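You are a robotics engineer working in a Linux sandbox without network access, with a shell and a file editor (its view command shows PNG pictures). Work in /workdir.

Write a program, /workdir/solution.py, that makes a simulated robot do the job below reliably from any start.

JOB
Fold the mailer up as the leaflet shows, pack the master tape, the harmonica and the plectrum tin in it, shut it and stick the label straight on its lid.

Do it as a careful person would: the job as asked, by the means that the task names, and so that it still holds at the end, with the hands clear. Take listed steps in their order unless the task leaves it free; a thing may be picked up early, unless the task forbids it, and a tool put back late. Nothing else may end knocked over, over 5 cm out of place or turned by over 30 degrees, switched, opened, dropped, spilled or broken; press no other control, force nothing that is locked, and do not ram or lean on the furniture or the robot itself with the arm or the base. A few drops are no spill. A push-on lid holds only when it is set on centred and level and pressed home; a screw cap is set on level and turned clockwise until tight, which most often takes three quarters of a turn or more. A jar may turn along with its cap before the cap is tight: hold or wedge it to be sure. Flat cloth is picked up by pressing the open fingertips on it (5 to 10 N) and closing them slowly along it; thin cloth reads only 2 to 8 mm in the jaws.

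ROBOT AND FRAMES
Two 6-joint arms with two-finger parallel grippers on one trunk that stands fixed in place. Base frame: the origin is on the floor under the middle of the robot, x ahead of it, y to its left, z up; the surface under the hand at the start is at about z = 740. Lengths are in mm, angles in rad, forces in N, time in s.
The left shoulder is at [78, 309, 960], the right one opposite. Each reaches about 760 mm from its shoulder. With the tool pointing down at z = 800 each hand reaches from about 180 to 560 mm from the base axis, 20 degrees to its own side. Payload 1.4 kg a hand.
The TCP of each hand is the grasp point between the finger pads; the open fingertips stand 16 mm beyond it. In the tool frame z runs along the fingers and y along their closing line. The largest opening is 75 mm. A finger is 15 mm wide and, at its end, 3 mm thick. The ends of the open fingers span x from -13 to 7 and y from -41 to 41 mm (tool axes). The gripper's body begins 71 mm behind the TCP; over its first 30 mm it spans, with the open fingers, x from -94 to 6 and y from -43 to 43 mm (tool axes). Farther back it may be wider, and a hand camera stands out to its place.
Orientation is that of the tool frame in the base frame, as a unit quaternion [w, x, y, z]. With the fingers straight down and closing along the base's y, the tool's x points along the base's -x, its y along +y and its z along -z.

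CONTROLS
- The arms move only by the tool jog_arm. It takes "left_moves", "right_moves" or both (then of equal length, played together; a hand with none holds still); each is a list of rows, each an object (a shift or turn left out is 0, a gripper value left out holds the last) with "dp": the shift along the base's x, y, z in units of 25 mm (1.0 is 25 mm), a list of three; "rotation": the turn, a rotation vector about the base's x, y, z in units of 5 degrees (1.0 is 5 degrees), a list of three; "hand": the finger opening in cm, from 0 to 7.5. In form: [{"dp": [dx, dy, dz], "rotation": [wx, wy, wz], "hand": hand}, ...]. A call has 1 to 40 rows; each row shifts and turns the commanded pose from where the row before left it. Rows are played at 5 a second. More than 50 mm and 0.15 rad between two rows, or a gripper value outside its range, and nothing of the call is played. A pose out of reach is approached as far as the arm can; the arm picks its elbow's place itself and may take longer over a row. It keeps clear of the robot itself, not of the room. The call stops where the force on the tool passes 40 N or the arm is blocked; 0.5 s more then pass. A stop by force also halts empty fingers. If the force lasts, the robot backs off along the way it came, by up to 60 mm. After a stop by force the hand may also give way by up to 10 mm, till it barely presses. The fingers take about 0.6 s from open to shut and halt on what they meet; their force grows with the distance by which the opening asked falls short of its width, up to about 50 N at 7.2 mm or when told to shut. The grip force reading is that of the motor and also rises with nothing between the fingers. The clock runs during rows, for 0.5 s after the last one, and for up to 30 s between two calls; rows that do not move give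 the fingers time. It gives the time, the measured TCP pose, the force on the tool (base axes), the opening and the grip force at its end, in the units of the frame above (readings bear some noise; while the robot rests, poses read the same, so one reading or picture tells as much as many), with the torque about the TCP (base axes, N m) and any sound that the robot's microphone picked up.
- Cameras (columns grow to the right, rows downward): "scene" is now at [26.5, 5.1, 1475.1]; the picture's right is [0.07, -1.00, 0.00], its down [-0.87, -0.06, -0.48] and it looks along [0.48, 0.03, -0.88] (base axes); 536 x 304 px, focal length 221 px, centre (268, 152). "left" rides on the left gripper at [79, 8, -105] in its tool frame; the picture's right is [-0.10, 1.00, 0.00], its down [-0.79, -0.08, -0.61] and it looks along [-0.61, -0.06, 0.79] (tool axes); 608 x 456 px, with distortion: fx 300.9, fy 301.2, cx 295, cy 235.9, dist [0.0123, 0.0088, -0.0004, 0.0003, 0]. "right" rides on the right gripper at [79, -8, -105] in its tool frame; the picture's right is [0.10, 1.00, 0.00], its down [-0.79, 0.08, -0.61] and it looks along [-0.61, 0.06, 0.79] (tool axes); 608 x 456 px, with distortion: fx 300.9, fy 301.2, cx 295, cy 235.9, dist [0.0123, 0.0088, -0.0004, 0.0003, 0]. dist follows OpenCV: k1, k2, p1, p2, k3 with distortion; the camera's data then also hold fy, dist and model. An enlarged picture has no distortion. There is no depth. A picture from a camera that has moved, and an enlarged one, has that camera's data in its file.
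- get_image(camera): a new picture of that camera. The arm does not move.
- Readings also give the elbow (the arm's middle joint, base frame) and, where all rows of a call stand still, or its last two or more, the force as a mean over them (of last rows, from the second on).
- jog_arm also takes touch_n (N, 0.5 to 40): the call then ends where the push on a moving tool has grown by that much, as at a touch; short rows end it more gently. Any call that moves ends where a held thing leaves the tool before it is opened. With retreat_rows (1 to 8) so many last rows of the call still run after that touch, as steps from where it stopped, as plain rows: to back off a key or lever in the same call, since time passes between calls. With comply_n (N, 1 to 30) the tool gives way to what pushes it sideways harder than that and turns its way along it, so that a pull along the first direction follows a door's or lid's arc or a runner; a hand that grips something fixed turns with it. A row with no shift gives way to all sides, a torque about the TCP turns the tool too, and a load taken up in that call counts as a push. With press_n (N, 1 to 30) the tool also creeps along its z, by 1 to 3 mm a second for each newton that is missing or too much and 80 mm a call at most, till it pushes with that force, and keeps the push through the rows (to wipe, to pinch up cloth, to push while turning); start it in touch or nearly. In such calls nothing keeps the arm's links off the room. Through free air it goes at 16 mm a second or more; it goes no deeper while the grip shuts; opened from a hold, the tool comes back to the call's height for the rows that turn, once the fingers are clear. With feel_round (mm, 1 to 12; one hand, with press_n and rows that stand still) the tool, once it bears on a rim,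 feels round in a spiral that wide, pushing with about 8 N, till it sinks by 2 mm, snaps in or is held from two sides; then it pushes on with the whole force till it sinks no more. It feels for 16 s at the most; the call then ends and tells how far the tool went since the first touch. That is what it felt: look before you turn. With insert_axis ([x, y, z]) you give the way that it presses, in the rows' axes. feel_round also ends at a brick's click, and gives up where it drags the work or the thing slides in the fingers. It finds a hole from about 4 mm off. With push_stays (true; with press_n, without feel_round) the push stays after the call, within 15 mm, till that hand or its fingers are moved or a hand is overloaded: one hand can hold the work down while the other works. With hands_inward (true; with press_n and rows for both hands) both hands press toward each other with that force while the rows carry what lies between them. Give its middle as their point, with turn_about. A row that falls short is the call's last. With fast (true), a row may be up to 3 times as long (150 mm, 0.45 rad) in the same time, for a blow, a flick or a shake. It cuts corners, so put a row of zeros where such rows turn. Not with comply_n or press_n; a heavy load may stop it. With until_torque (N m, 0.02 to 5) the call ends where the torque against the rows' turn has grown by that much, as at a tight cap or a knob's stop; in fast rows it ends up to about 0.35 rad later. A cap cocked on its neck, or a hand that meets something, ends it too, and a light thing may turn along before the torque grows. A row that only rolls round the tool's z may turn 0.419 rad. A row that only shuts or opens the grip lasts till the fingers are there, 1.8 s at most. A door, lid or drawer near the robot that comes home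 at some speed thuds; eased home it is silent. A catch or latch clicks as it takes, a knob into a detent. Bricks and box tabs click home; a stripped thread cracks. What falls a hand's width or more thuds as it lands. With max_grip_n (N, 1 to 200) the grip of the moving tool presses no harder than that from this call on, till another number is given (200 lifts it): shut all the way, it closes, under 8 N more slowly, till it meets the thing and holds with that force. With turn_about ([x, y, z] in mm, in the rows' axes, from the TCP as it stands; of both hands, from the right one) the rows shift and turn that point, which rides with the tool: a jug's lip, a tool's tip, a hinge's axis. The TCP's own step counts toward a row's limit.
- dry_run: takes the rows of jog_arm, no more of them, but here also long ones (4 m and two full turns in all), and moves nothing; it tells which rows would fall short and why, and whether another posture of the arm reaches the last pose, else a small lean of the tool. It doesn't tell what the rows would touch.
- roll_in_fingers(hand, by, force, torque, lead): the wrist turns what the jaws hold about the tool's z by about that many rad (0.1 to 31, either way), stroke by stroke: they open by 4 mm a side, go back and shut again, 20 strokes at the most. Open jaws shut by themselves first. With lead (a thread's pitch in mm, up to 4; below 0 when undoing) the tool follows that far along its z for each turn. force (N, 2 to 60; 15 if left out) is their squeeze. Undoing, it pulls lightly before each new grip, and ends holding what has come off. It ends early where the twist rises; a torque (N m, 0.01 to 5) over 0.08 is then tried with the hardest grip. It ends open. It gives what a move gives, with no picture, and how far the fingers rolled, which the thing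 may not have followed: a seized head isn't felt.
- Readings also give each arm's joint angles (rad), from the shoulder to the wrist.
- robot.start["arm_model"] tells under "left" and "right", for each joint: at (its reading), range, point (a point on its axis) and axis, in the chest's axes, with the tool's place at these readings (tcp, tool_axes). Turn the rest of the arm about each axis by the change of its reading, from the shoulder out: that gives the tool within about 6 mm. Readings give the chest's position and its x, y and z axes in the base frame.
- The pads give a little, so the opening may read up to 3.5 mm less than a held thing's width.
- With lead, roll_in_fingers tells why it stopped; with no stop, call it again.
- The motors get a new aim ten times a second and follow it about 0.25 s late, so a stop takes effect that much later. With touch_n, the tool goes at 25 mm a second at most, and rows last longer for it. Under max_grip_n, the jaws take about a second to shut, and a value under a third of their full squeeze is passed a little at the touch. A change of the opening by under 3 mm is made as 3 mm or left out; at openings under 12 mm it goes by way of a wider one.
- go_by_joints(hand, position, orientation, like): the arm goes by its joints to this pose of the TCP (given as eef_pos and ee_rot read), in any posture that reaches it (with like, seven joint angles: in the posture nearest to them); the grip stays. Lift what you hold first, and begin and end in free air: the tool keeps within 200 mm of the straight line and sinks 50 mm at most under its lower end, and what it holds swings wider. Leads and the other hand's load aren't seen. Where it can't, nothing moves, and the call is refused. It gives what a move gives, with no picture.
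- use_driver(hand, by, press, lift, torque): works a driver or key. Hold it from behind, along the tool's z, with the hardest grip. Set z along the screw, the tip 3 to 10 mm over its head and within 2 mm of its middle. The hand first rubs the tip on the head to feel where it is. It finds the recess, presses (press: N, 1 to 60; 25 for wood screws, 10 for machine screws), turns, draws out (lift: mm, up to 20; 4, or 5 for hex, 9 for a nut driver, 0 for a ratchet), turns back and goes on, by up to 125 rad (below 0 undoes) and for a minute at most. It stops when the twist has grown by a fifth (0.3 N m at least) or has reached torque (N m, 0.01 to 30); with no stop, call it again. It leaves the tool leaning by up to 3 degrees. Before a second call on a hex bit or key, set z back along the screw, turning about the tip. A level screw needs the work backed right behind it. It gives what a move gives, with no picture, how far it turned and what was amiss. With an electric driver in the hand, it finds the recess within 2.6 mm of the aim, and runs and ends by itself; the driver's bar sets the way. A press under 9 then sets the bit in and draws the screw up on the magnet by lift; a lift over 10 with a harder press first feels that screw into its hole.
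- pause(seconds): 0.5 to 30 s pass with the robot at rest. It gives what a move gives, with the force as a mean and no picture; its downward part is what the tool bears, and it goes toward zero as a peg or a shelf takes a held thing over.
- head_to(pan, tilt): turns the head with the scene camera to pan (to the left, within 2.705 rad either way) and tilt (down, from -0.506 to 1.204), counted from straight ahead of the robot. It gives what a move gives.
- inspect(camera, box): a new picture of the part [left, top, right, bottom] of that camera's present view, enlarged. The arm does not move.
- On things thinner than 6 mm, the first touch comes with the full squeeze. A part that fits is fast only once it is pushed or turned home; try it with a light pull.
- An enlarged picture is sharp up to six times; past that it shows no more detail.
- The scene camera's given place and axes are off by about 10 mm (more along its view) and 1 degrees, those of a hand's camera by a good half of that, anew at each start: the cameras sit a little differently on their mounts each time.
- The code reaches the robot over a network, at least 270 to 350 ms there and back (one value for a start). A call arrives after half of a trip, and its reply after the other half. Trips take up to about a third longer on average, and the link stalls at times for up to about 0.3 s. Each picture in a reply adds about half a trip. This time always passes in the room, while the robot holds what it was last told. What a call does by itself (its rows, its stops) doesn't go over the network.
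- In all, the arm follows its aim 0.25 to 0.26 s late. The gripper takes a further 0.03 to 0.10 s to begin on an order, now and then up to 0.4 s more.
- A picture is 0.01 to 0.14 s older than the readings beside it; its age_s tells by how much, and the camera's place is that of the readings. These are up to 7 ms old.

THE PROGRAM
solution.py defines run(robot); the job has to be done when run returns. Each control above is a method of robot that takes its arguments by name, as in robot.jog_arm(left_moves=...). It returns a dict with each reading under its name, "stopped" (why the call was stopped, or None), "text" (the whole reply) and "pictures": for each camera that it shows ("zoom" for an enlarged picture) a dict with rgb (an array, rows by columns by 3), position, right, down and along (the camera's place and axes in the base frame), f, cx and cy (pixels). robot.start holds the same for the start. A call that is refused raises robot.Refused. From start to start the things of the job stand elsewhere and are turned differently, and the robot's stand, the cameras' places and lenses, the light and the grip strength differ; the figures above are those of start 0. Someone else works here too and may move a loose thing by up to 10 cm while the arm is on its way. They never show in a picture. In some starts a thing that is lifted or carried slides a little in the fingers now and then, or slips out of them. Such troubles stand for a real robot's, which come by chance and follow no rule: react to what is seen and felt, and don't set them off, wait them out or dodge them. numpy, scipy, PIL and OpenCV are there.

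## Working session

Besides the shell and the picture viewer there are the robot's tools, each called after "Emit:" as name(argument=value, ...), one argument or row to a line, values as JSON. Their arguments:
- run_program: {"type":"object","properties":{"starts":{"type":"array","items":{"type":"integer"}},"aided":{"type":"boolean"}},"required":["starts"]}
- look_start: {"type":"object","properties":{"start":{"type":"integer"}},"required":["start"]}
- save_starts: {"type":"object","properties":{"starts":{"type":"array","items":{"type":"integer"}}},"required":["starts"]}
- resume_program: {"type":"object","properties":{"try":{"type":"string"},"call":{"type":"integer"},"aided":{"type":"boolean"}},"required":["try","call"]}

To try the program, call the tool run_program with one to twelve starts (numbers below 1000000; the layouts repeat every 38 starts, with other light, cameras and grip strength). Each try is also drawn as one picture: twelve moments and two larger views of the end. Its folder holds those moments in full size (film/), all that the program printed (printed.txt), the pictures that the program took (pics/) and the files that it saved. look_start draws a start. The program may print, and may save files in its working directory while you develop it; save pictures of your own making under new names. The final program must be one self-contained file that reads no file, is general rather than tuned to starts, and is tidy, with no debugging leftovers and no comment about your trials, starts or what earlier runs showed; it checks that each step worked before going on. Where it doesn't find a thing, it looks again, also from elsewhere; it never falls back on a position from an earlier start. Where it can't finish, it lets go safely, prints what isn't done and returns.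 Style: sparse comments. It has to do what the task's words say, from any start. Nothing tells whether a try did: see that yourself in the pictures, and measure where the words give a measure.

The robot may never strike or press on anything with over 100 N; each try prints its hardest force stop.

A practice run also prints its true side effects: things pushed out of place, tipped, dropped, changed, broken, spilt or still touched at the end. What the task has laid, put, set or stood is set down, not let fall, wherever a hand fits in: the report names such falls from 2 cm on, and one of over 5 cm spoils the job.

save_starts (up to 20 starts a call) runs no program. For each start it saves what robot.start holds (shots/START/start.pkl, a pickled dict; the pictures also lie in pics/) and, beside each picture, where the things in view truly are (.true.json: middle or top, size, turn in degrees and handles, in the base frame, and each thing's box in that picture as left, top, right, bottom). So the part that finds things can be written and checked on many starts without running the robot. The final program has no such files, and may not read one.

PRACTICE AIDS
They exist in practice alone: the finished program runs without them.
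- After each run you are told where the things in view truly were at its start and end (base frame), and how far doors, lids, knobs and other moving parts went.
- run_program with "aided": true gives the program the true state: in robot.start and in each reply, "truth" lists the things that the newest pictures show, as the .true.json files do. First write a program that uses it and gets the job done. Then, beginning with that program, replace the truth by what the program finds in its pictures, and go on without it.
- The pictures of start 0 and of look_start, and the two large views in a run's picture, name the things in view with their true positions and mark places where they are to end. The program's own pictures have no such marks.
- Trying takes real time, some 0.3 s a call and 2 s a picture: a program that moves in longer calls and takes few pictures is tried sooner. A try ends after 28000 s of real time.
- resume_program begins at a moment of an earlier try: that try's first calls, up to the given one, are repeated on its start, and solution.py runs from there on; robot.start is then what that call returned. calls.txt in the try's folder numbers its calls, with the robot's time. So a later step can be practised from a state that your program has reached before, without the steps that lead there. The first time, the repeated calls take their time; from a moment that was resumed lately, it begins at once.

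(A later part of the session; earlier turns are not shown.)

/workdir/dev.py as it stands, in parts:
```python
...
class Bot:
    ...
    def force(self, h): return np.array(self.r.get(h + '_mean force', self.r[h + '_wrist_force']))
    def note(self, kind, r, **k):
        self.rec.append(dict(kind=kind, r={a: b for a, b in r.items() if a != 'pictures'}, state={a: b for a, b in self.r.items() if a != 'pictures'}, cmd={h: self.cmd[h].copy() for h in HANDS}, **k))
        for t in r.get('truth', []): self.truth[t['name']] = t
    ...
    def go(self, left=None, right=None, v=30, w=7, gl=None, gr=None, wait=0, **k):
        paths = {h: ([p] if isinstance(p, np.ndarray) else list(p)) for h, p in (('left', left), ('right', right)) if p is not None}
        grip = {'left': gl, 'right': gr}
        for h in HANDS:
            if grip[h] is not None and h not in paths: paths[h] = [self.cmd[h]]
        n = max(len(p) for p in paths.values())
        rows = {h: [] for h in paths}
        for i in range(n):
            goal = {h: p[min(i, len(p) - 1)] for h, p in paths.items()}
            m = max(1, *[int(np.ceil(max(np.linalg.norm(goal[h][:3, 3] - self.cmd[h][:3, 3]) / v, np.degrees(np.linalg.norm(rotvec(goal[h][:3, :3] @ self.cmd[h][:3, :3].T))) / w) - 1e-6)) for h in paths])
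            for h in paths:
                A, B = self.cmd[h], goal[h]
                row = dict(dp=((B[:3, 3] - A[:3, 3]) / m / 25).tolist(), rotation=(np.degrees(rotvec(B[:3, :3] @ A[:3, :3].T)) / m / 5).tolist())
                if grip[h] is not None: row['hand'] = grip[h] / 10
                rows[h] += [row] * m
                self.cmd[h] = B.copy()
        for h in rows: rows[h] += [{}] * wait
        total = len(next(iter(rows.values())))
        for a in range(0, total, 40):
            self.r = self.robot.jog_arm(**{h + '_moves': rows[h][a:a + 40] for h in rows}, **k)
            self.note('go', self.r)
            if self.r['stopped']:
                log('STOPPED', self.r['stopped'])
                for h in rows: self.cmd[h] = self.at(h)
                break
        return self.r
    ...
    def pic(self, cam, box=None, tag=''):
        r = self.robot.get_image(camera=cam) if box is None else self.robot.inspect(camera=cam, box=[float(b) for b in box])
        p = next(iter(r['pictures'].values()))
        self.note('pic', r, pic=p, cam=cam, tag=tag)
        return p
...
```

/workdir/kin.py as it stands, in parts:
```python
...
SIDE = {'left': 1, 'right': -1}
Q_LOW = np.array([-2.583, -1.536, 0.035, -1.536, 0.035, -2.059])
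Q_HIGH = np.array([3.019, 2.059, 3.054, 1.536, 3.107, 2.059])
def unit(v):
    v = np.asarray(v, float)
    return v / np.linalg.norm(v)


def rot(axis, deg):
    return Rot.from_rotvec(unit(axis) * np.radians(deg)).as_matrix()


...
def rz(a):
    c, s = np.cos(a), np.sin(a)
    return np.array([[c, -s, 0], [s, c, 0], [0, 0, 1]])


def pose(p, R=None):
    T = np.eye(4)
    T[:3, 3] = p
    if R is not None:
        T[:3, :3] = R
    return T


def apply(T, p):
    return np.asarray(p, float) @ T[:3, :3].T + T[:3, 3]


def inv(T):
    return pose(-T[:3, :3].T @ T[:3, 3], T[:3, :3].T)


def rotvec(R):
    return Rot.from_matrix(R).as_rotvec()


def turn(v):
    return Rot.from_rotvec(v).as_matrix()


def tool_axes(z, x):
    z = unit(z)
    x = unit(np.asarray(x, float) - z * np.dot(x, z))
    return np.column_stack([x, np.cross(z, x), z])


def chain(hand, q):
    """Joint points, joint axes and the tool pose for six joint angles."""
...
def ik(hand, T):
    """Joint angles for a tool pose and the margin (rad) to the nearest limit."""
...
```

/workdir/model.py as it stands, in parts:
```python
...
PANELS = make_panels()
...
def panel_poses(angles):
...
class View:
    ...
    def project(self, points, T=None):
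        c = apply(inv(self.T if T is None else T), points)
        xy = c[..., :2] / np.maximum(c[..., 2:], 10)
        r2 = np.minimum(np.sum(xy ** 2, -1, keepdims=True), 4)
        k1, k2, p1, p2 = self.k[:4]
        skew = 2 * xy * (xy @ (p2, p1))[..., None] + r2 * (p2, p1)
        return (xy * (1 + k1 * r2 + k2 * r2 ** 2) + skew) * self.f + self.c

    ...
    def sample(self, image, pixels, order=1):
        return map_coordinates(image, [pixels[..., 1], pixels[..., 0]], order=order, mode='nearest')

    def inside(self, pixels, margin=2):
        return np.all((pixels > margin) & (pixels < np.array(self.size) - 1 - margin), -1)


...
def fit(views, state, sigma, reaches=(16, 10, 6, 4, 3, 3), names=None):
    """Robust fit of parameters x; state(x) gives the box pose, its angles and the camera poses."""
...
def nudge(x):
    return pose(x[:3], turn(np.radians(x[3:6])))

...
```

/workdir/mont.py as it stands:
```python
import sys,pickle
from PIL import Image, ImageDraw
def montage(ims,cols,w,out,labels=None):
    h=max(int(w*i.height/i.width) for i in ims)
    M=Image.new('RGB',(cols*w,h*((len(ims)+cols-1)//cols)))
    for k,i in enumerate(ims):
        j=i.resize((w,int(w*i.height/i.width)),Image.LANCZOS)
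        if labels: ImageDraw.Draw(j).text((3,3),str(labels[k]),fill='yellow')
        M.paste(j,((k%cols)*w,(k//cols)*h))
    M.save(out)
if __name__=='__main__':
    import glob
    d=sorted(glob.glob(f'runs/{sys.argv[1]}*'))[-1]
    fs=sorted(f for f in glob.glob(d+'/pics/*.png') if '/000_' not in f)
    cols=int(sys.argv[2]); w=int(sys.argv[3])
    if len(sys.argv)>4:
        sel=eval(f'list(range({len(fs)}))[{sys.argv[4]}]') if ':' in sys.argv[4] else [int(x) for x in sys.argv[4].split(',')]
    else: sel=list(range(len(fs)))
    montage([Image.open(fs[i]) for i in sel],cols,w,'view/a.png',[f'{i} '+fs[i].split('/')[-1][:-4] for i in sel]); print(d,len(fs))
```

View /workdir/view/a.png

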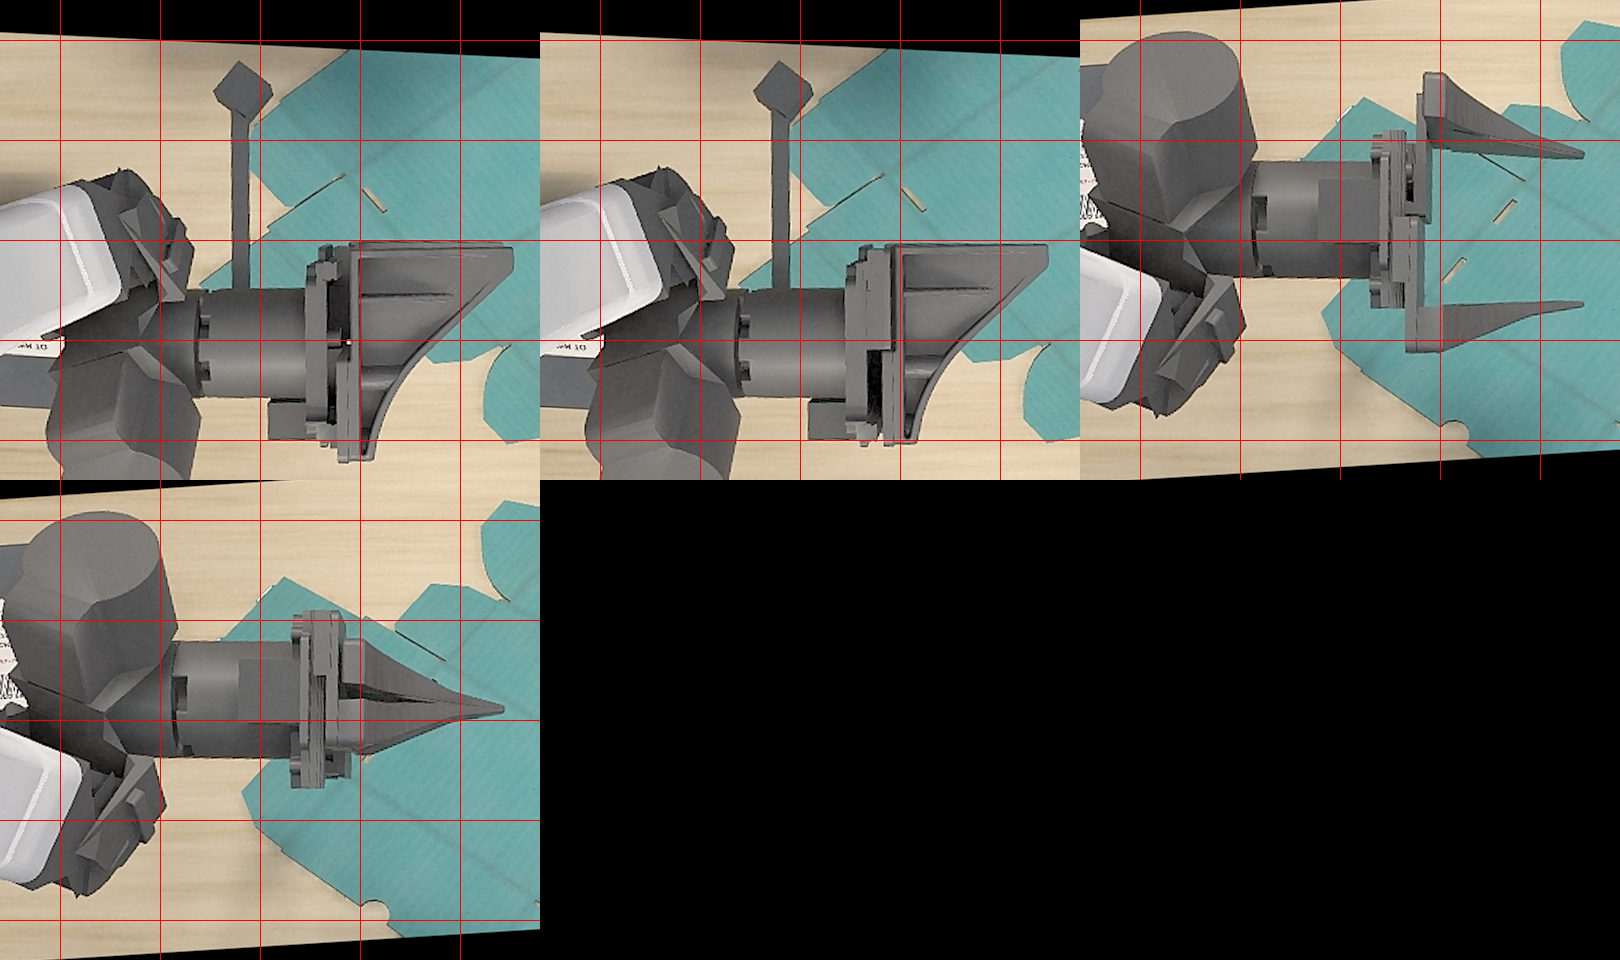

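```bash
cd /workdir
cat > arm.py <<'EOF'
from model import *

TABLE = 740.
HANDS = ('left', 'right')
FRICTION = np.radians([.38, 1.3, .9, .6, .65, .65])
STIFFNESS = np.array([80., 80., 80., 10., 10., 10.])
FINGER = [(16, -4, 2.5), (-8, -28, 6), (-35, -54, 19), (-49, -78, 27), (-51, -93, 28), (-66, -93, 28)]
TIP = np.array([1., 0, 16])
MODEL_MEAN = np.r_[np.zeros(18), 0, 0, .08, .3, .3, .1, -.15, -.08, -.03, 0, -.05, -.07]
MODEL_SIGMA = np.r_[[10] * 3, 1, 1, 1.5, 1.5, 1, 1, 3, 2, 2, [4] * 3, [.5] * 3, .02, .05, .08, .15, .15, .1, [.1] * 6]


def block(x, y, z):
    return np.array([(a, b, c) for a in x for b in y for c in z], float)


def hand_parts(opening):
    """Convex pieces of the gripper and its camera, in the tool frame."""
    parts = []
    for s in (-1, 1):
        cuts = [block((x, 6), (s * opening / 2, s * (opening / 2 + t)), (z,)) for z, x, t in FINGER]
        parts += [np.vstack(pair) for pair in zip(cuts, cuts[1:])]
    return parts + [block((-94, 6), (-44, 44), (-66, -86)), block((-73, -15), (-29, 29), (-86, -140)),
                    block((-94, -70), (-16, 16), (-86, -104)), block((-20, 70), (-12, 12), (-113, -123)),
                    block((66, 98), (-22, 22), (-102, -134))]


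def gravity_torque(points, axes, T):
    masses = ((1, (points[1] + points[2]) / 2, 1.4), (2, (points[2] + points[3]) / 2, 1.), (3, points[4], .45),
              (4, points[5], .4), (5, apply(T, (-30, 0, -100)), .8))
    out = np.zeros(6)
    for last, c, m in masses:
        d = c - points[:last + 1]
        out[:last + 1] += .00981 * m * (d[:, 0] * axes[:last + 1, 1] - d[:, 1] * axes[:last + 1, 0])
    return out


def between(A, B, t):
    return pose(A[:3, 3] + t * (B[:3, 3] - A[:3, 3]), turn(t * rotvec(B[:3, :3] @ A[:3, :3].T)) @ A[:3, :3])


def gap(A, B):
    return np.linalg.norm(A[:3, 3] - B[:3, 3]), np.degrees(np.linalg.norm(rotvec(A[:3, :3] @ B[:3, :3].T)))


def read_pose(reply, hand):
    w = reply[hand + '_ee_rot']
    return pose(reply[hand + '_eef_pos'], Rot.from_quat([*w[1:], w[0]]).as_matrix())


class Arm:
    """One arm: what its motors read, where that truly puts the hand, and what to command."""

    def __init__(self, hand, reply):
        self.hand, self.side = hand, SIDE[hand]
        self.model = MODEL_MEAN.copy()
        self.command = read_pose(reply, hand)
        self.read(reply)
        self.grip = self.opening
        self.way = np.zeros(6)
        self.aim = self.at
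        self.push = np.zeros(3)
        self.sightings = []

    def read(self, reply):
        self.q = ik(self.hand, read_pose(reply, self.hand))[0]
        self.lag = ik(self.hand, self.command)[0] - self.q
        self.opening = reply[self.hand + '_opening']
        self.felt = np.array(reply.get(self.hand + '_mean force', reply[self.hand + '_wrist_force']))

    def true_pose(self, q, way, model=None):
        m = self.model if model is None else model
        off = m[6:12] + m[18:24] * gravity_torque(*chain(self.hand, q)) + m[24:] * way
        centre = pose((380, 0, 800))
        return centre @ nudge(m[:6]) @ inv(centre) @ chain(self.hand, q + np.radians(off))[2]

    @property
    def slack(self):
        return np.clip(np.degrees(self.lag) / .4, -1, 1)

    @property
    def at(self):
        return self.true_pose(self.q, self.slack)

    def joints_for(self, T, way=0):
        N = T
        for _ in range(3):
            q, margin = ik(self.hand, N)
            N = N @ inv(self.true_pose(q, way)) @ T if margin > -.3 and np.allclose(chain(self.hand, q)[2], N, atol=1) else N
        return ik(self.hand, N)

    def margin(self, T):
        return self.joints_for(T)[1]

    def yielding(self, q, force):
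        """How far each motor has to be driven past q for the fingertips to push with this force."""
        points, axes, T = chain(self.hand, q)
        return np.cross(axes, apply(T, TIP) - points) @ force / 1000 / STIFFNESS

    def rows(self, poses, pushes):
        """Commanded poses that lead the friction, so that the hand itself follows the given ones."""
        out, last = [], self.q
        for T, push in zip(poses, pushes):
            q = self.joints_for(T, self.way)[0]
            self.way = np.clip(self.way + (q - last) / np.radians(.12), -1, 1)
            last = q
            u = np.clip(q + FRICTION * self.way + self.yielding(q, push), Q_LOW + .004, Q_HIGH - .004)
            out.append(chain(self.hand, u)[2])
        return out

    def links(self):
        points, _, _ = chain(self.hand, self.q)
        shift = self.at[:3, 3] - chain(self.hand, self.q)[2][:3, 3]
        ball = np.vstack([np.eye(3), -np.eye(3), block(*[(-.58, .58)] * 3)])
        return [np.vstack([points[i] + shift + r * ball, points[i + 1] + shift + r * ball])
                for i, r in ((1, 50), (2, 62), (3, 62), (4, 50))]
EOF
cat > rig.py <<'EOF'
from arm import *
from scipy.optimize import least_squares

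DOWN = np.array([0, 0, -1.])
UP = -DOWN


class Failed(Exception):
    pass


def log(*a):
    pass


class Rig:
    """Motion and pictures, in a frame in which the table top is level at z = TABLE."""

    def __init__(self, robot):
        self.robot, self.reply = robot, robot.start
        self.left, self.right = self.arms = [Arm(h, robot.start) for h in HANDS]
        self.head = View(robot.start['pictures']['scene'])
        self.head_fix = np.eye(4)
        self.mounts = {a.hand: inv(read_pose(robot.start, a.hand)) @ View(robot.start['pictures'][a.hand]).T for a in self.arms}

    def call(self, name, **arguments):
        return getattr(self.robot, name)(**arguments)

    def move(self, goals, speed=30, spin=7, grip=None, push=None, rest=0, **options):
        """Lead the arms through lists of true poses; speed and spin are in mm and degrees a row."""
        grip, push = grip or {}, push or {}
        goals = {a: [g] if isinstance(g, np.ndarray) else list(g) for a, g in goals.items()}
        for a in (*grip, *push):
            goals.setdefault(a, [a.aim])
        paths = {a: [] for a in goals}
        for i in range(max(map(len, goals.values()))):
            legs = {a: (a.aim, g[min(i, len(g) - 1)]) for a, g in goals.items()}
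            n = int(np.ceil(max(.5, *(max(np.array(gap(*leg)) / (speed, spin)) for leg in legs.values())) - 1e-6))
            for a, (A, B) in legs.items():
                paths[a] += [between(A, B, (k + 1) / n) for k in range(n)]
                a.aim = B
        plans = {}
        for a, path in paths.items():
            old, a.push = a.push, np.array(push.get(a, a.push), float)
            pushes = [old + (a.push - old) * min(1, (k + 1) / min(3, len(path))) for k in range(len(path))]
            plans[a] = a.rows(path, pushes)
            a.grip = grip.get(a, a.grip)
        return self.play(plans, {a: grip[a] for a in grip}, rest, **options)

    def play(self, plans, grip, rest=0, **options):
        rows = {a: [] for a in plans}
        for step in zip(*plans.values()):
            n = int(max(max(np.array(gap(a.command, T)) / (49, 8.5)) for a, T in zip(plans, step))) + 1
            for a, T in zip(plans, step):
                row = {'dp': ((T[:3, 3] - a.command[:3, 3]) / 25 / n).tolist(),
                       'rotation': (np.degrees(rotvec(T[:3, :3] @ a.command[:3, :3].T)) / 5 / n).tolist()}
                rows[a] += [row] * n
                a.command = T
        for a in rows:
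            rows[a] += [{}] * rest
            if a in grip:
                rows[a][0] = dict(rows[a][0], hand=float(np.clip(grip[a], 0, 75)) / 10)
        for i in range(0, len(rows[a]), 40):
            self.reply = self.call('jog_arm', **{a.hand + '_moves': r[i:i + 40] for a, r in rows.items()}, **options)
            if self.reply['stopped']:
                break
        for a in self.arms:
            if self.reply['stopped'] and a in plans:
                a.command = read_pose(self.reply, a.hand)
            a.read(self.reply)
            if self.reply['stopped'] and a in plans:
                a.aim, a.way, a.push = a.at, np.zeros(6), np.zeros(3)
        return self.reply['stopped']

    def swing(self, goals, **options):
        """Go straight in joint space."""
        paths = {}
        for a, T in goals.items():
            q0, q1 = ik(a.hand, a.aim)[0], ik(a.hand, T)[0]
            paths[a] = [chain(a.hand, q0 + (q1 - q0) * t)[2] for t in np.linspace(0, 1, 5)[1:]]
        return self.move(paths, **{'speed': 45, 'spin': 8, **options})

    def settle(self, *arms, within=1., tries=3):
        """Work off what the joints' friction has left of the way to the aim."""
        for _ in range(tries):
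            plans = {}
            for a in arms:
                if np.linalg.norm(apply(a.at, TIP) - apply(a.aim, TIP)) > within:
                    short = a.joints_for(a.aim, a.slack)[0] - a.q
                    stuck = np.abs(short) < np.radians(.06)
                    drive = np.where(a.lag * short > 0, np.maximum(np.abs(a.lag), .8 * FRICTION), .8 * FRICTION)
                    a.way = np.where(stuck, a.way, np.sign(short))
                    plans[a] = [chain(a.hand, a.q + np.where(stuck, .7 * a.lag, short + np.sign(short) * drive))[2]]
            if not plans:
                break
            self.play(plans, {}, rest=1)

    def look(self, camera, box=None):
        if box is None:
            reply = self.call('get_image', camera=camera)
        else:
            reply = self.call('inspect', camera=camera, box=[float(b) for b in box])
        view = View(next(iter(reply['pictures'].values())))
        if camera == 'scene':
            view.T = view.T @ self.head_fix
        else:
            a = self.arms[HANDS.index(camera)]
            a.q = ik(camera, view.T @ inv(self.mounts[camera]))[0] if False else a.q
            view.T = self.camera(a)
        hidden = np.zeros(view.size[::-1], np.uint8)
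        for a in self.arms:
            parts = [apply(a.at, p) for p in hand_parts(a.opening)]
            for p in parts[:-3] if a.hand == camera else parts + a.links():
                if apply(inv(view.T), p)[:, 2].min() > 5:
                    cv2.fillConvexPoly(hidden, cv2.convexHull(view.project(p).clip(-5e3, 5e3).astype(np.int32)), 1)
        view.hidden = cv2.dilate(hidden, np.ones((9, 9), np.uint8))
        return view

    def camera(self, a, model=None):
        m = a.model if model is None else model
        return a.true_pose(a.q, a.slack, m) @ nudge(m[12:18]) @ self.mounts[a.hand]

    def zoom(self, points, margin=10):
        """An enlarged picture from the head that holds these points."""
        uv = self.head.project(np.array(points), self.head.T @ self.head_fix)
        lo, hi = uv.min(0) - margin, uv.max(0) + margin
        return self.look('scene', [*np.maximum(lo, 0), *np.minimum(hi, self.head.size)])


def level(x, y, yaw, z=TABLE):
    return pose((x, y, z), rz(np.radians(yaw)))


def yaw_of(T):
    return np.degrees(np.arctan2(T[1, 0], T[0, 0]))


def wrap(angle, period=360):
    return (angle + period / 2) % period - period / 2


def park_pose(a):
    return pose((250, 440 * a.side, 1000), tool_axes(DOWN, (-1, 0, 0)))


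def find_blank(view):
    """Coarse pose of the flat blank, and the share of it that shows teal."""
    step = 5
    X, Y = np.meshgrid(np.arange(-100, 1100, step), np.arange(-750, 750, step))
    uv = view.project(np.stack([X, Y, 0 * X + TABLE], -1))
    teal = view.sample(view.teal.astype('f4'), uv) * view.inside(uv)
    known = view.inside(uv) & (view.sample(view.hidden, uv, 0) == 0)
    score = np.where(known, 2 * teal - 1, 0).astype('f4')
    best = (-1e9,)
    for yaw in range(0, 360, 4):
        shape = np.zeros((131, 131), np.uint8)
        for _, _, _, outline in PANELS.values():
            p = np.array(outline) @ rz(np.radians(yaw))[:2, :2].T / step + 65
            cv2.fillPoly(shape, [np.round(p * 8).astype(np.int32)], 1, shift=3)
        _, value, _, (i, j) = cv2.minMaxLoc(cv2.matchTemplate(score, shape.astype('f4'), cv2.TM_CCORR))
        best = max(best, (value / shape.sum(), X[0, i + 65], Y[j + 65, 0], yaw))
    return level(*best[1:]), best[0]


def outline_points(box, angles, names=None):
    return np.vstack([apply(box @ P, [(x, y, 0) for x, y in PANELS[n][3]])
                      for n, P in panel_poses(angles).items() if not names or n in names])


def calibrate_head(rig, box):
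    """Fit the head camera and the flat blank to each other."""
    points = outline_points(box, {})
    uv = rig.head.project(points)
    lo, hi = np.maximum(uv.min(0) - 8, 0), np.minimum(uv.max(0) + 8, rig.head.size)
    mid = (lo[1] + hi[1]) / 2
    views = [rig.look('scene', (lo[0], top, hi[0], bottom)) for top, bottom in ((lo[1], mid), (mid, hi[1]))]
    x, _, good, total = fit(views, lambda x: (box @ level(*x[:3], 0), {}, [v.T @ nudge(x[3:]) for v in views]),
                            [30, 30, 10, 6, 6, 10, .7, .7, .7], (30, 20, 12, 8, 5, 3, 3))
    log('head', x, good, total)
    if good < .6 * total or good < 150:
        return None
    rig.head_fix = rig.head_fix @ nudge(x[3:])
    return box @ level(*x[:3], 0)


def viewing_pose(target, distance, R):
    return pose(np.array(target) - R @ (np.array([79, 0, -105]) + distance * np.array([-.61, 0, .79])), R)


def sight_blank(rig, a, box):
    view = rig.look(a.hand)
    A = view.T @ inv(rig.mounts[a.hand])
    wide = len(a.sightings) < 2
    x, C, good, total = fit([view], lambda x: (box, {}, [A @ nudge(x) @ rig.mounts[a.hand]]), [12] * 3 + [4] * 3,
                            (40, 30, 20, 10, 6, 4, 3, 3) if wide else (24, 14, 8, 4, 3, 3))
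    log('sight', a.hand, x, good, total)
    if good > .6 * total and good > 90:
        a.sightings.append((a.q, a.slack, A @ nudge(x), np.linalg.cholesky(C + np.diag([.3] * 3 + [.07] * 3) ** 2)))
        refit_arm(rig, a)


def refit_arm(rig, a):
    def errors(y):
        m = MODEL_MEAN + y * MODEL_SIGMA
        out = [y]
        for q, way, seen, L in a.sightings:
            E = inv(seen) @ a.true_pose(q, way, m) @ nudge(m[12:18])
            out.append(np.linalg.solve(L, np.r_[E[:3, 3], np.degrees(rotvec(E[:3, :3]))]))
        return np.concatenate(out)
    before = a.at
    result = least_squares(errors, (a.model - MODEL_MEAN) / MODEL_SIGMA, loss='soft_l1', f_scale=2.5, max_nfev=6)
    a.model = MODEL_MEAN + result.x * MODEL_SIGMA
    a.aim = a.at @ inv(before) @ a.aim
    return result.cost


def calibrate_arm(rig, a, box):
    """Look at the flat blank from many postures and fit the arm's errors."""
    centre = apply(box, (0, 30, 0))
    heading = np.degrees(np.arctan2(centre[1] - 300 * a.side, centre[0] - 60))
    for lean, tilt, roll, distance in ((0, 0, 0, 300), (10, 30, -50, 240), (-35, 20, -80, 230), (-40, -30, 10, 200),
                                       (0, -35, 70, 230), (-25, 10, 95, 220), (5, 40, 30, 230), (-5, -10, -30, 190),
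                                       (-45, 35, 40, 210), (-20, -35, -70, 230)):
        for shrink in (1, .8, .6, .4):
            R = rot(UP, heading) @ rot((0, 1, 0), lean * shrink) @ rot((1, 0, 0), tilt * shrink) @ rot(UP, roll * shrink)
            T = viewing_pose(centre, distance, R @ tool_axes(DOWN, (-1, 0, 0)))
            T[2, 3] += max(0, TABLE + 110 - min(apply(T, p)[:, 2].min() for p in hand_parts(0)))
            if ik(a.hand, T)[1] > .1 and (T[:3, :3] @ (-.61, 0, .79))[2] < -.55:
                rig.swing({a: T}, grip={a: 0}, rest=1)
                sight_blank(rig, a, box)
                break
    if len(a.sightings) < 5:
        raise Failed('the %s hand could not see the blank well enough' % a.hand)
EOF
cat > dev2.py <<'EOF'
import pickle, os, time
import rig as R_
from rig import *
np.set_printoptions(precision=1, suppress=True, linewidth=200)
def log(*a):
    with open('log.txt', 'a') as f: print(*[round(float(x),2) if isinstance(x,(float,np.floating)) else x for x in a], file=f)
R_.log=log
class DevRig(Rig):
    def __init__(self, robot):
        self.n=0; self.rec=[]; self.truth={t['name']:t for t in robot.start.get('truth',[])}; self.views=[]
        super().__init__(robot)
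    def call(self,name,**k):
        r=super().call(name,**k); self.n+=1
        for t in r.get('truth',[]): self.truth[t['name']]=dict(t,n=self.n)
        if r.get('stopped'): log('STOPPED',self.n,r['stopped'])
        if name=='jog_arm':
            for l in r['text'].split('\n'):
                if not l.startswith(('time','left_','right_','chest','head','left joints','right joints')): log('  TEXT',self.n,l[:200])
        return r
    def look(self,*a,**k):
        v=super().look(*a,**k)
        self.views.append(dict(n=self.n,cam=a[0],T=v.T.copy(),f=v.f,c=v.c,k=v.k,rgb=v.rgb,hidden=v.hidden,truth=dict(self.truth),arms=[(x.at,x.opening,x.q) for x in self.arms]))
        return v
    def play(self,*a,**k):
        s=super().play(*a,**k)
        self.rec.append(dict(n=self.n,t=self.reply['time'],arms=[dict(q=x.q,lag=x.lag,at=x.at,aim=x.aim,felt=x.felt,push=x.push,way=x.way,cmd=x.command) for x in self.arms],reply={a:b for a,b in self.reply.items() if a not in('pictures','truth')}))
        return s
    def show(self,a,tag=''):
        log(tag,self.n,a.hand[0],'tip',apply(a.at,TIP),'err',apply(a.at,TIP)-apply(a.aim,TIP),'lag',np.degrees(a.lag),'F',a.felt,'open',a.opening)
    def angles(self):
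        return {n[7:].replace('left ','L').replace('right ','R'): t['now'] for n, t in self.truth.items() if 'now' in t and t.get('n',0)>=self.n-1 and abs(t['now'])>.5}
    def dump(self):
        pickle.dump(self.rec,open('rec.pkl','wb')); pickle.dump(self.views,open('views.pkl','wb'))
    def checkpoint(self,tag,**extra):
        d={k:v for k,v in self.__dict__.items() if k not in('robot','rec','views')}
        pickle.dump((d,extra),open(f'cp_{tag}.pkl','wb')); log('CHECKPOINT',tag,'call',self.n,'t',self.reply['time'])
    @classmethod
    def restore(cls,robot,run,tag):
        import glob
        d,extra=pickle.load(open(sorted(glob.glob(f'/workdir/runs/{run}*/cp_{tag}.pkl'))[-1],'rb'))
        self=cls.__new__(cls); self.__dict__.update(d); self.robot=robot; self.rec=[]; self.views=[]
        return self,extra
def load_view(d):
    v=View(dict(rgb=d['rgb'],position=d['T'][:3,3],right=d['T'][:3,0],down=d['T'][:3,1],along=d['T'][:3,2],f=d['f'][0],fy=d['f'][1],cx=d['c'][0]+.5,cy=d['c'][1]+.5,dist=d['k']))
    v.hidden=d['hidden']; return v
EOF
cat > solution.py <<'EOF'
import sys
sys.path.insert(0,'/workdir')
from dev2 import *
def run(robot):
    g=DevRig(robot); L,R=g.arms
    try:
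        g.swing({a:park_pose(a) for a in g.arms})
        box,sc=find_blank(g.look('scene')); log(box[:2,3],yaw_of(box),sc)
        box=calibrate_head(g,box); log(box[:2,3],yaw_of(box))
        for a in g.arms:
            calibrate_arm(g,a,box); log(a.model.round(2).tolist())
            g.swing({a:pose(apply(box,(0,0,140)),tool_axes(DOWN,(-1,0,0)))},grip={a:75},rest=3)
            g.look(a.hand); g.look(a.hand,(190,170,410,260))
            g.swing({a:park_pose(a)},grip={a:0})
        g.checkpoint('cal',box=box)
    finally: g.dump()
EOF
```

```text
(no output)
```

Emit:
run_program(
  starts=[21],
  aided=true,
)

```text
start 21: the program ran to its end; ended at 86 s after 48 calls; force stops 0; side effects: none; picture: runs/008_start21/film.png
truly, at the start (base frame, mm): mailer middle [402.0, -11.0, 741.0], turned -102.0 degrees; master tape middle [550.0, -368.0, 752.0], turned 83.0 degrees; mailer inside top [406.0, -12.0, 743.0], turned -102.0 degrees; harmonica middle [455.0, -352.0, 753.0], turned 76.0 degrees; plectrum tin middle [369.0, -336.0, 752.0], turned 86.0 degrees; label middle [439.0, 334.0, 815.0], turned -97.0 degrees; label feeder middle [476.0, 329.0, 777.0], turned -97.0 degrees; mailer left inner wall middle [443.0, 181.0, 741.0], turned to 0.0 degrees (shut 90.0, open 0.0); purple post tray middle [463.0, -353.0, 746.0], turned 80.0 degrees; mailer left wall top middle [435.0, 144.0, 741.0], turned to 0.0 degrees (shut 90.0, open 0.0); mailer left front ear middle [335.0, 111.0, 741.0], turned to -0.0 degrees (shut 90.0, open 0.0); mailer left outer wall middle [427.0, 106.0, 741.0], turned to -0.0 degrees (shut 90.0, open 0.0); mailer right inner wall middle [362.0, -203.0, 741.0], turned to 0.0 degrees (shut 90.0, open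 0.0); mailer front wall middle [313.0, 8.0, 741.0], turned to 0.0 degrees (shut 90.0, open 0.0); mailer left back ear middle [513.0, 74.0, 741.0], turned to 0.0 degrees (shut 90.0, open 0.0)
truly, at the end (base frame, mm): mailer middle [402.0, -11.0, 741.0], turned -102.0 degrees; master tape middle [550.0, -368.0, 752.0], turned 83.0 degrees; mailer inside top [406.0, -12.0, 743.0], turned -102.0 degrees; harmonica middle [455.0, -352.0, 753.0], turned 76.0 degrees; plectrum tin middle [369.0, -336.0, 752.0], turned 86.0 degrees; label middle [439.0, 334.0, 815.0], turned -97.0 degrees; label feeder middle [476.0, 329.0, 777.0], turned -97.0 degrees; purple post tray middle [463.0, -353.0, 746.0], turned 80.0 degrees; mailer right inner wall middle [362.0, -203.0, 741.0], turned to 0.0 degrees (shut 90.0, open 0.0); mailer right wall top middle [370.0, -165.0, 741.0], turned to 0.0 degrees (shut 90.0, open 0.0); mailer left inner wall middle [443.0, 181.0, 741.0], turned to 0.0 degrees (shut 90.0, open 0.0); mailer left front ear middle [335.0, 111.0, 741.0], turned to -0.0 degrees (shut 90.0, open 0.0); mailer right outer wall middle [378.0, -127.0, 741.0], turned to -0.0 degrees (shut 90.0, open 0.0); mailer right front ear middle [292.0, -95.0, 741.0], turned to -0.0 degrees (shut 90.0, open 0.0); mailer left wall top middle [435.0, 144.0, 741.0], turned to 0.0 degrees (shut 90.0, open 0.0)
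truly, parts that move: mailer left inner wall turns from 90 (shut) to 0 (open) degrees: 0 at the start, 0 to 0 on the way, 0 at the end; mailer left wall top turns from 90 (shut) to 0 (open) degrees: 0 at the start, 0 to 0 on the way, 0 at the end; mailer left front ear turns from 90 (shut) to 0 (open) degrees: -0 at the start, -0 to -0 on the way, -0 at the end; mailer left outer wall turns from 90 (shut) to 0 (open) degrees: -0 at the start, -0 to -0 on the way, -0 at the end; mailer right inner wall turns from 90 (shut) to 0 (open) degrees: 0 at the start, 0 to 0 on the way, 0 at the end; mailer front wall turns from 90 (shut) to 0 (open) degrees: 0 at the start, 0 to 0 on the way, 0 at the end; mailer left back ear turns from 90 (shut) to 0 (open) degrees: 0 at the start, 0 to 0 on the way, 0 at the end; mailer right wall top turns from 90 (shut) to 0 (open) degrees: 0 at the start, 0 to 0 on the way, 0 at the end
```

```bash
cd /workdir; d=$(ls -d runs/* | tail -1); cut -c1-250 $d/log.txt; tail -3 $d/calls.txt
```

```text
[400.   0.] -100.0 0.72
head [11.9 11.1 -1.6 -0.6 -0.6 -2.9  0.1  0.9 -0.8] 462 463
[408.8 -13.6] -101.63
sight left [-7.5  5.5  4.5 -2.7  2.1 -0.1] 262 390
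sight left [ 1.8  2.   0.4 -0.1  0.2  0.2] 238 338
sight left [-2.4 -0.3  4.6 -0.3 -1.5  0.5] 217 327
sight left [-0.7 -0.1 -0.6  0.1  0.1 -0.5] 225 295
sight left [-2.4  0.3 -0.2  0.1 -0.6 -0.5] 246 359
sight left [-2.   1.7  1.3 -0.6  0.1 -0.3] 237 325
sight left [ 0.1 -0.   0.4  0.4 -0.2  0.4] 210 311
sight left [ 1.1 -0.2  0.6  0.1  0.2  0.1] 215 296
sight left [ 1.2 -0.9  0.8  0.2  0.2 -0.3] 239 318
[17.44, -6.81, -0.94, 0.35, -1.21, -0.72, -0.18, -0.35, -1.36, 2.88, 0.98, 0.55, -1.47, -2.71, 3.43, -0.63, -0.41, -0.0, -0.0, 0.09, 0.26, 0.2, 0.27, 0.09, -0.19, -0.09, -0.07, -0.03, -0.06, 0.17]
sight right [-3.6 -7.6 13.5 -0.3  3.8 -1. ] 251 382
sight right [-4.1  6.6 -6.1 -0.1  0.8  0.6] 212 343
sight right [-4.  10.5  3.  -1.5 -0.7 -0.8] 156 274
sight right [ 0.5 -4.6  4.1  0.7 -0.4 -0.5] 260 313
sight right [3.9 4.8 5.7 0.9 0.  0.3] 296 350
sight right [-2.3  1.4  0.9 -0.3 -0.2 -0.6] 206 256
sight right [ 0.9  0.7 -0.8 -0.   0.8  0.3] 189 268
sight right [-0.9 -1.3  1.  -0.2 -0.3  0.6] 217 284
sight right [ 0.5 -0.1  0.5 -0.1 -0.2 -0.2] 254 319
[24.38, 4.59, 3.68, 0.12, -1.53, 0.55, -1.01, 0.18, 0.79, 2.64, -1.29, -1.39, 0.22, 4.86, 11.74, 0.21, 0.54, -0.14, 0.0, 0.06, 0.1, 0.27, 0.24, 0.09, -0.16, -0.11, -0.06, 0.05, -0.09, 0.16]
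CHECKPOINT cal call 48 t 85.5
46 81.2 s get_image
47 81.7 s inspect
48 85.5 s jog_arm
```

```bash
cd /workdir; cat > an4.py <<'EOF'
from dev2 import *; import mont,glob; from PIL import Image
V=pickle.load(open('runs/008_start21/views.pkl','rb'))
ims=[]
for d in V:
    if d['cam']!='scene' and d['f'][0]>400:
        v=load_view(d); at,op,q=d['arms'][HANDS.index(d['cam'])]
        im=v.rgb.copy()
        for s in(-1,1):
            for pts in ([(6,s*(op/2+t),z) for z,x,t in FINGER],[(6,s*(op/2),z) for z,x,t in FINGER],[(x,s*(op/2),z) for z,x,t in FINGER]):
                cv2.polylines(im,[np.round(v.project(apply(at,pts))*8).astype(np.int32)],False,(255,0,0),1,cv2.LINE_AA,3)
        ims.append(Image.fromarray(im).crop((0,100,608,400))); print(v.f,v.c,op)
mont.montage(ims,1,1216,'view/a.png')
EOF
python3 an4.py
```

```text
[833.1 833.1] [289.7 284.3] 74.9
[833.1 833.1] [289.7 284.3] 74.9
```

View /workdir/view/a.png

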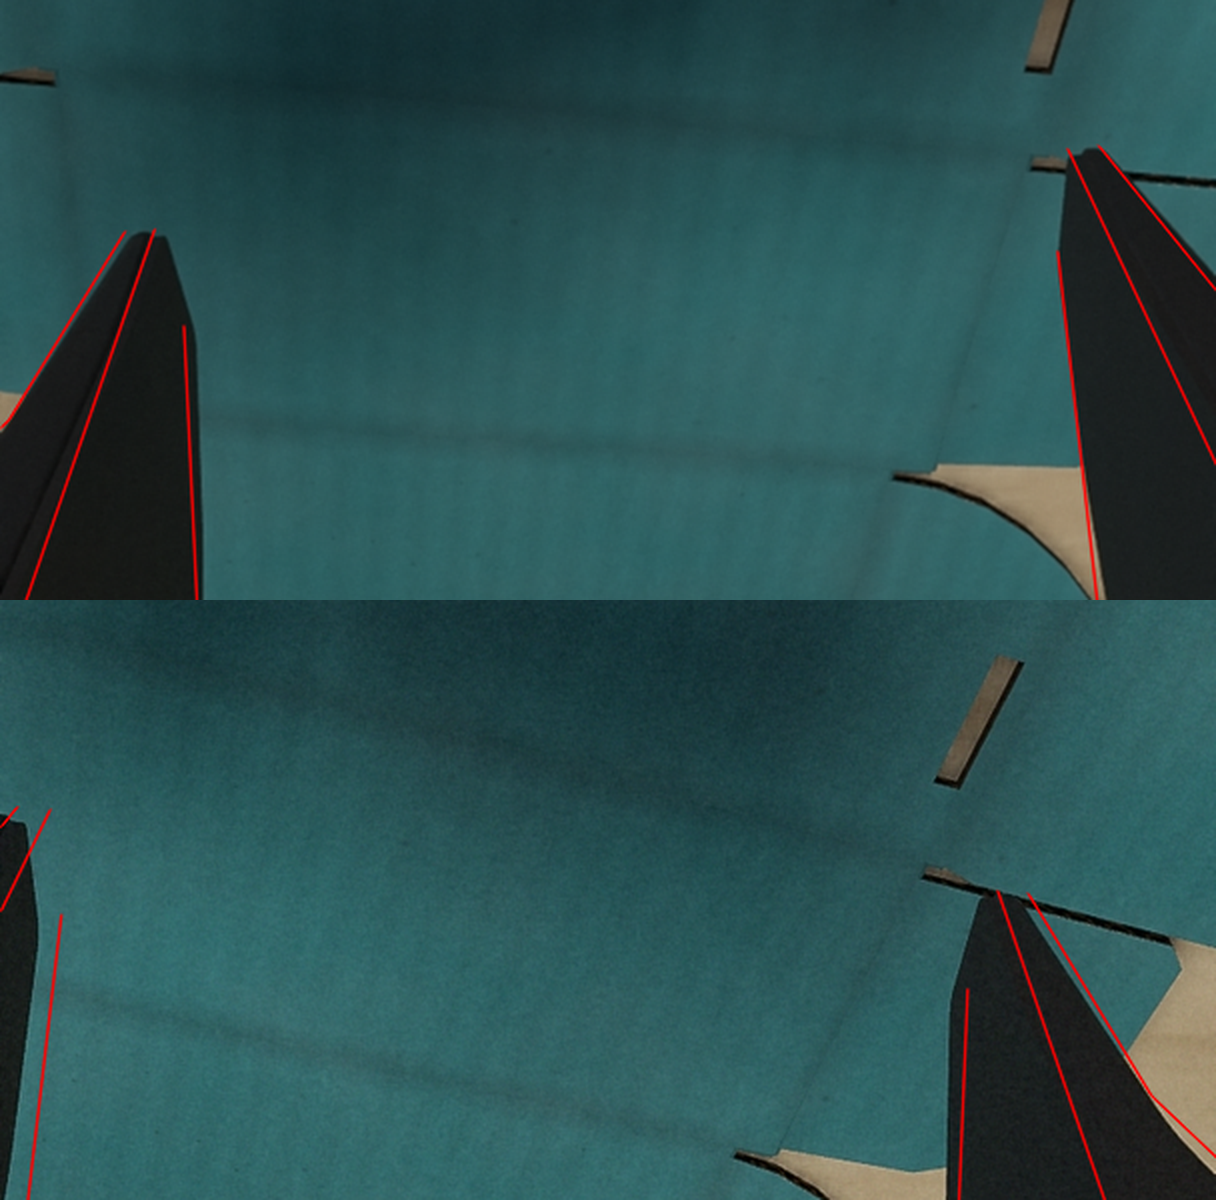

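```bash
cd /workdir; python3 - <<'EOF'
s=open('rig.py').read()
s=s.replace("""            a.q = ik(camera, view.T @ inv(self.mounts[camera]))[0] if False else a.q
""","")
s=s.replace('''def refit_arm(rig, a):
    def errors(y):
        m = MODEL_MEAN + y * MODEL_SIGMA
        out = [y]
''','''def sight_fingers(rig, a):
    """Find the open fingertips in the hand's own picture: that ties the camera to them."""
    view = rig.look(a.hand, (165, 160, 425, 290))
    points, ways = [], []
    for s in (-1, 1):
        edge = np.array([(6, 5.7, -6), (6, 2.5, 14.5), (6, 1.8, 16), (6, 0, 16), (-4, 0, 16), (-24, 0, -4)])
        edge = (edge + (0, a.opening / 2, 0)) * (1, s, 1)
        for i, n in ((0, 8), (2, 3), (3, 4), (4, 8)):
            points += [edge[i] + (edge[i + 1] - edge[i]) * t for t in np.linspace(.2, .8, n)]
            ways += [unit(edge[i + 1] - edge[i]) * s] * n
    points, ways = np.array(points), np.array(ways)
    light = np.log(view.smooth.sum(-1) + 20)
    x = a.model[12:18].copy()

    def pixels(x, p=points):
        return view.project(p, nudge(x) @ rig.mounts[a.hand])
    for reach in (30, 16, 8, 4):
        uv = pixels(x)
        d = pixels(x, points + ways) - uv
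        n = d[:, ::-1] * (-1, 1) / np.linalg.norm(d, axis=1, keepdims=True)
        steps = np.arange(-reach - 2, reach + 2.1, .5)
        profile = view.sample(light, uv[:, None] + steps[:, None] * n[:, None])
        rise = np.minimum(profile[:, 6:-2] - profile[:, 2:-6], 1) * (profile[:, :-8] < np.median(profile[:, 0]) + .3)
        seen, keep = uv + steps[4:-4][rise.argmax(1), None] * n, rise.max(1) > .12
        x = least_squares(lambda x: np.r_[np.sum((pixels(x) - seen) * n, 1)[keep] / 2, (x - a.model[12:18]) / ([4] * 3 + [.3] * 3)],
                          x, loss='cauchy', f_scale=reach / 6).x
    keep &= np.abs(np.sum((pixels(x) - seen) * n, 1)) < 2.5
    log('fingers', a.hand, x - a.model[12:18], keep.sum(), len(keep))
    if keep.mean() > .7:
        a.finger_errors = lambda x: np.sum((pixels(x) - seen) * n, 1)[keep] / 4
        a.fingers = (view.f, view.c, points[keep], seen[keep], n[keep])
        del a.finger_errors
        refit_arm(rig, a)


def refit_arm(rig, a):
    def errors(y):
        m = MODEL_MEAN + y * MODEL_SIGMA
        out = [y]
        if a.fingers:
            f, c, points, seen, n = a.fingers
            p = apply(inv(nudge(m[12:18]) @ rig.mounts[a.hand]), points)
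            out.append(np.sum((p[:, :2] / p[:, 2:] * f + c - seen) * n, 1) / 4)
''')
s=s.replace("""        a.finger_errors = lambda x: np.sum((pixels(x) - seen) * n, 1)[keep] / 4
""","").replace("""        del a.finger_errors
""","")
open('rig.py','w').write(s)
s=open('arm.py').read()
s=s.replace("self.sightings = []","self.sightings, self.fingers = [], None")
open('arm.py','w').write(s)
s=open('dev2.py').read()
s+='''
def tool_at(box,point,z,x,tip=TIP):
    R=box[:3,:3]@tool_axes(z,x)
    return pose(apply(box,point)-R@np.array(tip,float),R)
'''
open('dev2.py','w').write(s)
EOF
cat > solution.py <<'EOF'
import sys
sys.path.insert(0,'/workdir')
from dev2 import *
def run(robot):
    g,e=DevRig.restore(robot,'008','cal'); L,R=g.arms; box=e['box']
    try:
        for a in g.arms:
            a.fingers=None
            g.swing({a:pose(apply(box,(0,0,160)),tool_axes(DOWN,(-1,0,0)))},grip={a:70},rest=3)
            sight_fingers(g,a); log(a.model.round(2).tolist())
            g.swing({a:park_pose(a)},grip={a:0})
        g.checkpoint('cal',box=box)
        zl=(np.sin(.6),0,-np.cos(.6))
        H=lambda z:tool_at(box,(-50,30,z),zl,(-1,0,0),(6,0,16))
        g.swing({L:H(60)})
        for z in (20,6,4,2,0,-4,-8,-12,-16):
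            g.move({L:H(z)},speed=10,rest=2); g.show(L,f'z{z}'); log('   corner',apply(inv(box)@L.at,(6,0,16)),L.felt,g.reply['left_ft_torque'])
        zr=(-np.sin(.3),0,-np.cos(.3))
        S=lambda y,z,t=0:tool_at(box,(45,y,z),rx(np.radians(t))@zr,(1,0,0),(6,0,16))
        g.swing({R:S(-140,60)})
        def st(tag):
            g.show(R,tag); log('   corner',apply(inv(box)@R.at,(6,0,16)))
        g.move({R:S(-140,5)},speed=15,rest=1); g.settle(R); st('above')
        g.move({R:S(-140,-2)},speed=3,rest=1); st('down')
        g.move({R:S(-124,-2)},speed=3,rest=1); st('push')
        g.look('right'); log(g.angles())
        g.checkpoint('edge',box=box)
        arc=lambda th,r,t=0:S(-56.5-r*np.cos(np.radians(th)),r*np.sin(np.radians(th)),t)
        g.move({R:[arc(5,68),arc(10,68),arc(15,68)]},speed=3,rest=1); st('15')
        g.look('right'); log(g.angles())
        g.move({R:[arc(25,68,5),arc(35,66,10),arc(45,62,15)]},speed=6,rest=1); st('45')
        g.look('right'); log(g.angles())
        g.move({R:[arc(60,58,15),arc(75,56,15),arc(90,56,15)]},speed=6,rest=1); st('90')
        g.look('right'); log(g.angles())
        g.move({R:[arc(75,56,15),arc(60,58,15),arc(40,90,15)]},speed=10,rest=1); st('back')
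        g.look('right'); log(g.angles())
        g.call('pause',seconds=10)
        g.look('right'); log(g.angles())
    finally: g.dump()
EOF
```

```text
(no output)
```

Emit:
resume_program(
  try="008_start21",
  call=48,
  aided=true,
)

```text
start 21: the program ran to its end; ended at 159 s after 34 calls; force stops 0; side effects: post box is still touched; picture: runs/009_start21/film.png
truly, at the start (base frame, mm): mailer middle [402.0, -11.0, 741.0], turned -102.0 degrees; master tape middle [550.0, -368.0, 752.0], turned 83.0 degrees; mailer inside top [406.0, -12.0, 743.0], turned -102.0 degrees; harmonica middle [455.0, -352.0, 753.0], turned 76.0 degrees; plectrum tin middle [369.0, -336.0, 752.0], turned 86.0 degrees; label middle [439.0, 334.0, 815.0], turned -97.0 degrees; label feeder middle [476.0, 329.0, 777.0], turned -97.0 degrees; mailer left inner wall middle [443.0, 181.0, 741.0], turned to 0.0 degrees (shut 90.0, open 0.0); purple post tray middle [463.0, -353.0, 746.0], turned 80.0 degrees; mailer left wall top middle [435.0, 144.0, 741.0], turned to 0.0 degrees (shut 90.0, open 0.0); mailer left front ear middle [335.0, 111.0, 741.0], turned to -0.0 degrees (shut 90.0, open 0.0); mailer left outer wall middle [427.0, 106.0, 741.0], turned to -0.0 degrees (shut 90.0, open 0.0); mailer right inner wall middle [362.0, -203.0, 741.0], turned to 0.0 degrees (shut 90.0, open 0.0); mailer front wall middle [313.0, 8.0, 741.0], turned to 0.0 degrees (shut 90.0, open 0.0); mailer left back ear middle [513.0, 74.0, 741.0], turned to 0.0 degrees (shut 90.0, open 0.0)
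truly, at the end (base frame, mm): mailer middle [403.0, -12.0, 741.0], turned -102.0 degrees; master tape middle [550.0, -368.0, 752.0], turned 83.0 degrees; mailer inside top [407.0, -12.0, 743.0], turned -102.0 degrees; harmonica middle [455.0, -352.0, 753.0], turned 76.0 degrees; label middle [439.0, 334.0, 815.0], turned -97.0 degrees; mailer left outer wall middle [427.0, 105.0, 741.0], turned to 0.0 degrees (shut 90.0, open 0.0); mailer left back ear middle [513.0, 73.0, 742.0], turned to 0.0 degrees (shut 90.0, open 0.0); mailer back wall middle [493.0, -31.0, 741.0], turned to 0.0 degrees (shut 90.0, open 0.0); mailer front wall middle [313.0, 7.0, 742.0], turned to 0.0 degrees (shut 90.0, open 0.0); mailer right front ear middle [293.0, -96.0, 742.0], turned to -0.0 degrees (shut 90.0, open 0.0); mailer left wall top middle [436.0, 143.0, 742.0], turned to -0.0 degrees (shut 90.0, open 0.0); mailer left front ear middle [336.0, 110.0, 742.0], turned to 0.0 degrees (shut 90.0, open 0.0); mailer left inner wall middle [443.0, 180.0, 742.0], turned to -0.0 degrees (shut 90.0, open 0.0); mailer left lid wing middle [601.0, 47.0, 741.0], turned to 0.0 degrees (shut 90.0, open 0.0); mailer lid middle [581.0, -49.0, 742.0], turned to -0.0 degrees (shut 90.0, open 0.0); mailer right outer wall middle [378.0, -128.0, 742.0], turned to -0.0 degrees (shut 90.0, open 0.0)
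truly, parts that move: mailer left inner wall turns from 90 (shut) to 0 (open) degrees: 0 at the start, 0 to 0 on the way, -0 at the end; mailer left wall top turns from 90 (shut) to 0 (open) degrees: 0 at the start, 0 to 0 on the way, -0 at the end; mailer left front ear turns from 90 (shut) to 0 (open) degrees: -0 at the start, -0 to -0 on the way, 0 at the end; mailer left outer wall turns from 90 (shut) to 0 (open) degrees: -0 at the start, -0 to -0 on the way, 0 at the end; mailer right inner wall turns from 90 (shut) to 0 (open) degrees: 0 at the start, 0 to 0 on the way, 0 at the end; mailer front wall turns from 90 (shut) to 0 (open) degrees: 0 at the start, 0 to 0 on the way, 0 at the end; mailer left back ear turns from 90 (shut) to 0 (open) degrees: 0 at the start, 0 to 0 on the way, 0 at the end; mailer right wall top turns from 90 (shut) to 0 (open) degrees: 0 at the start, 0 to 0 on the way, -0 at the end
```

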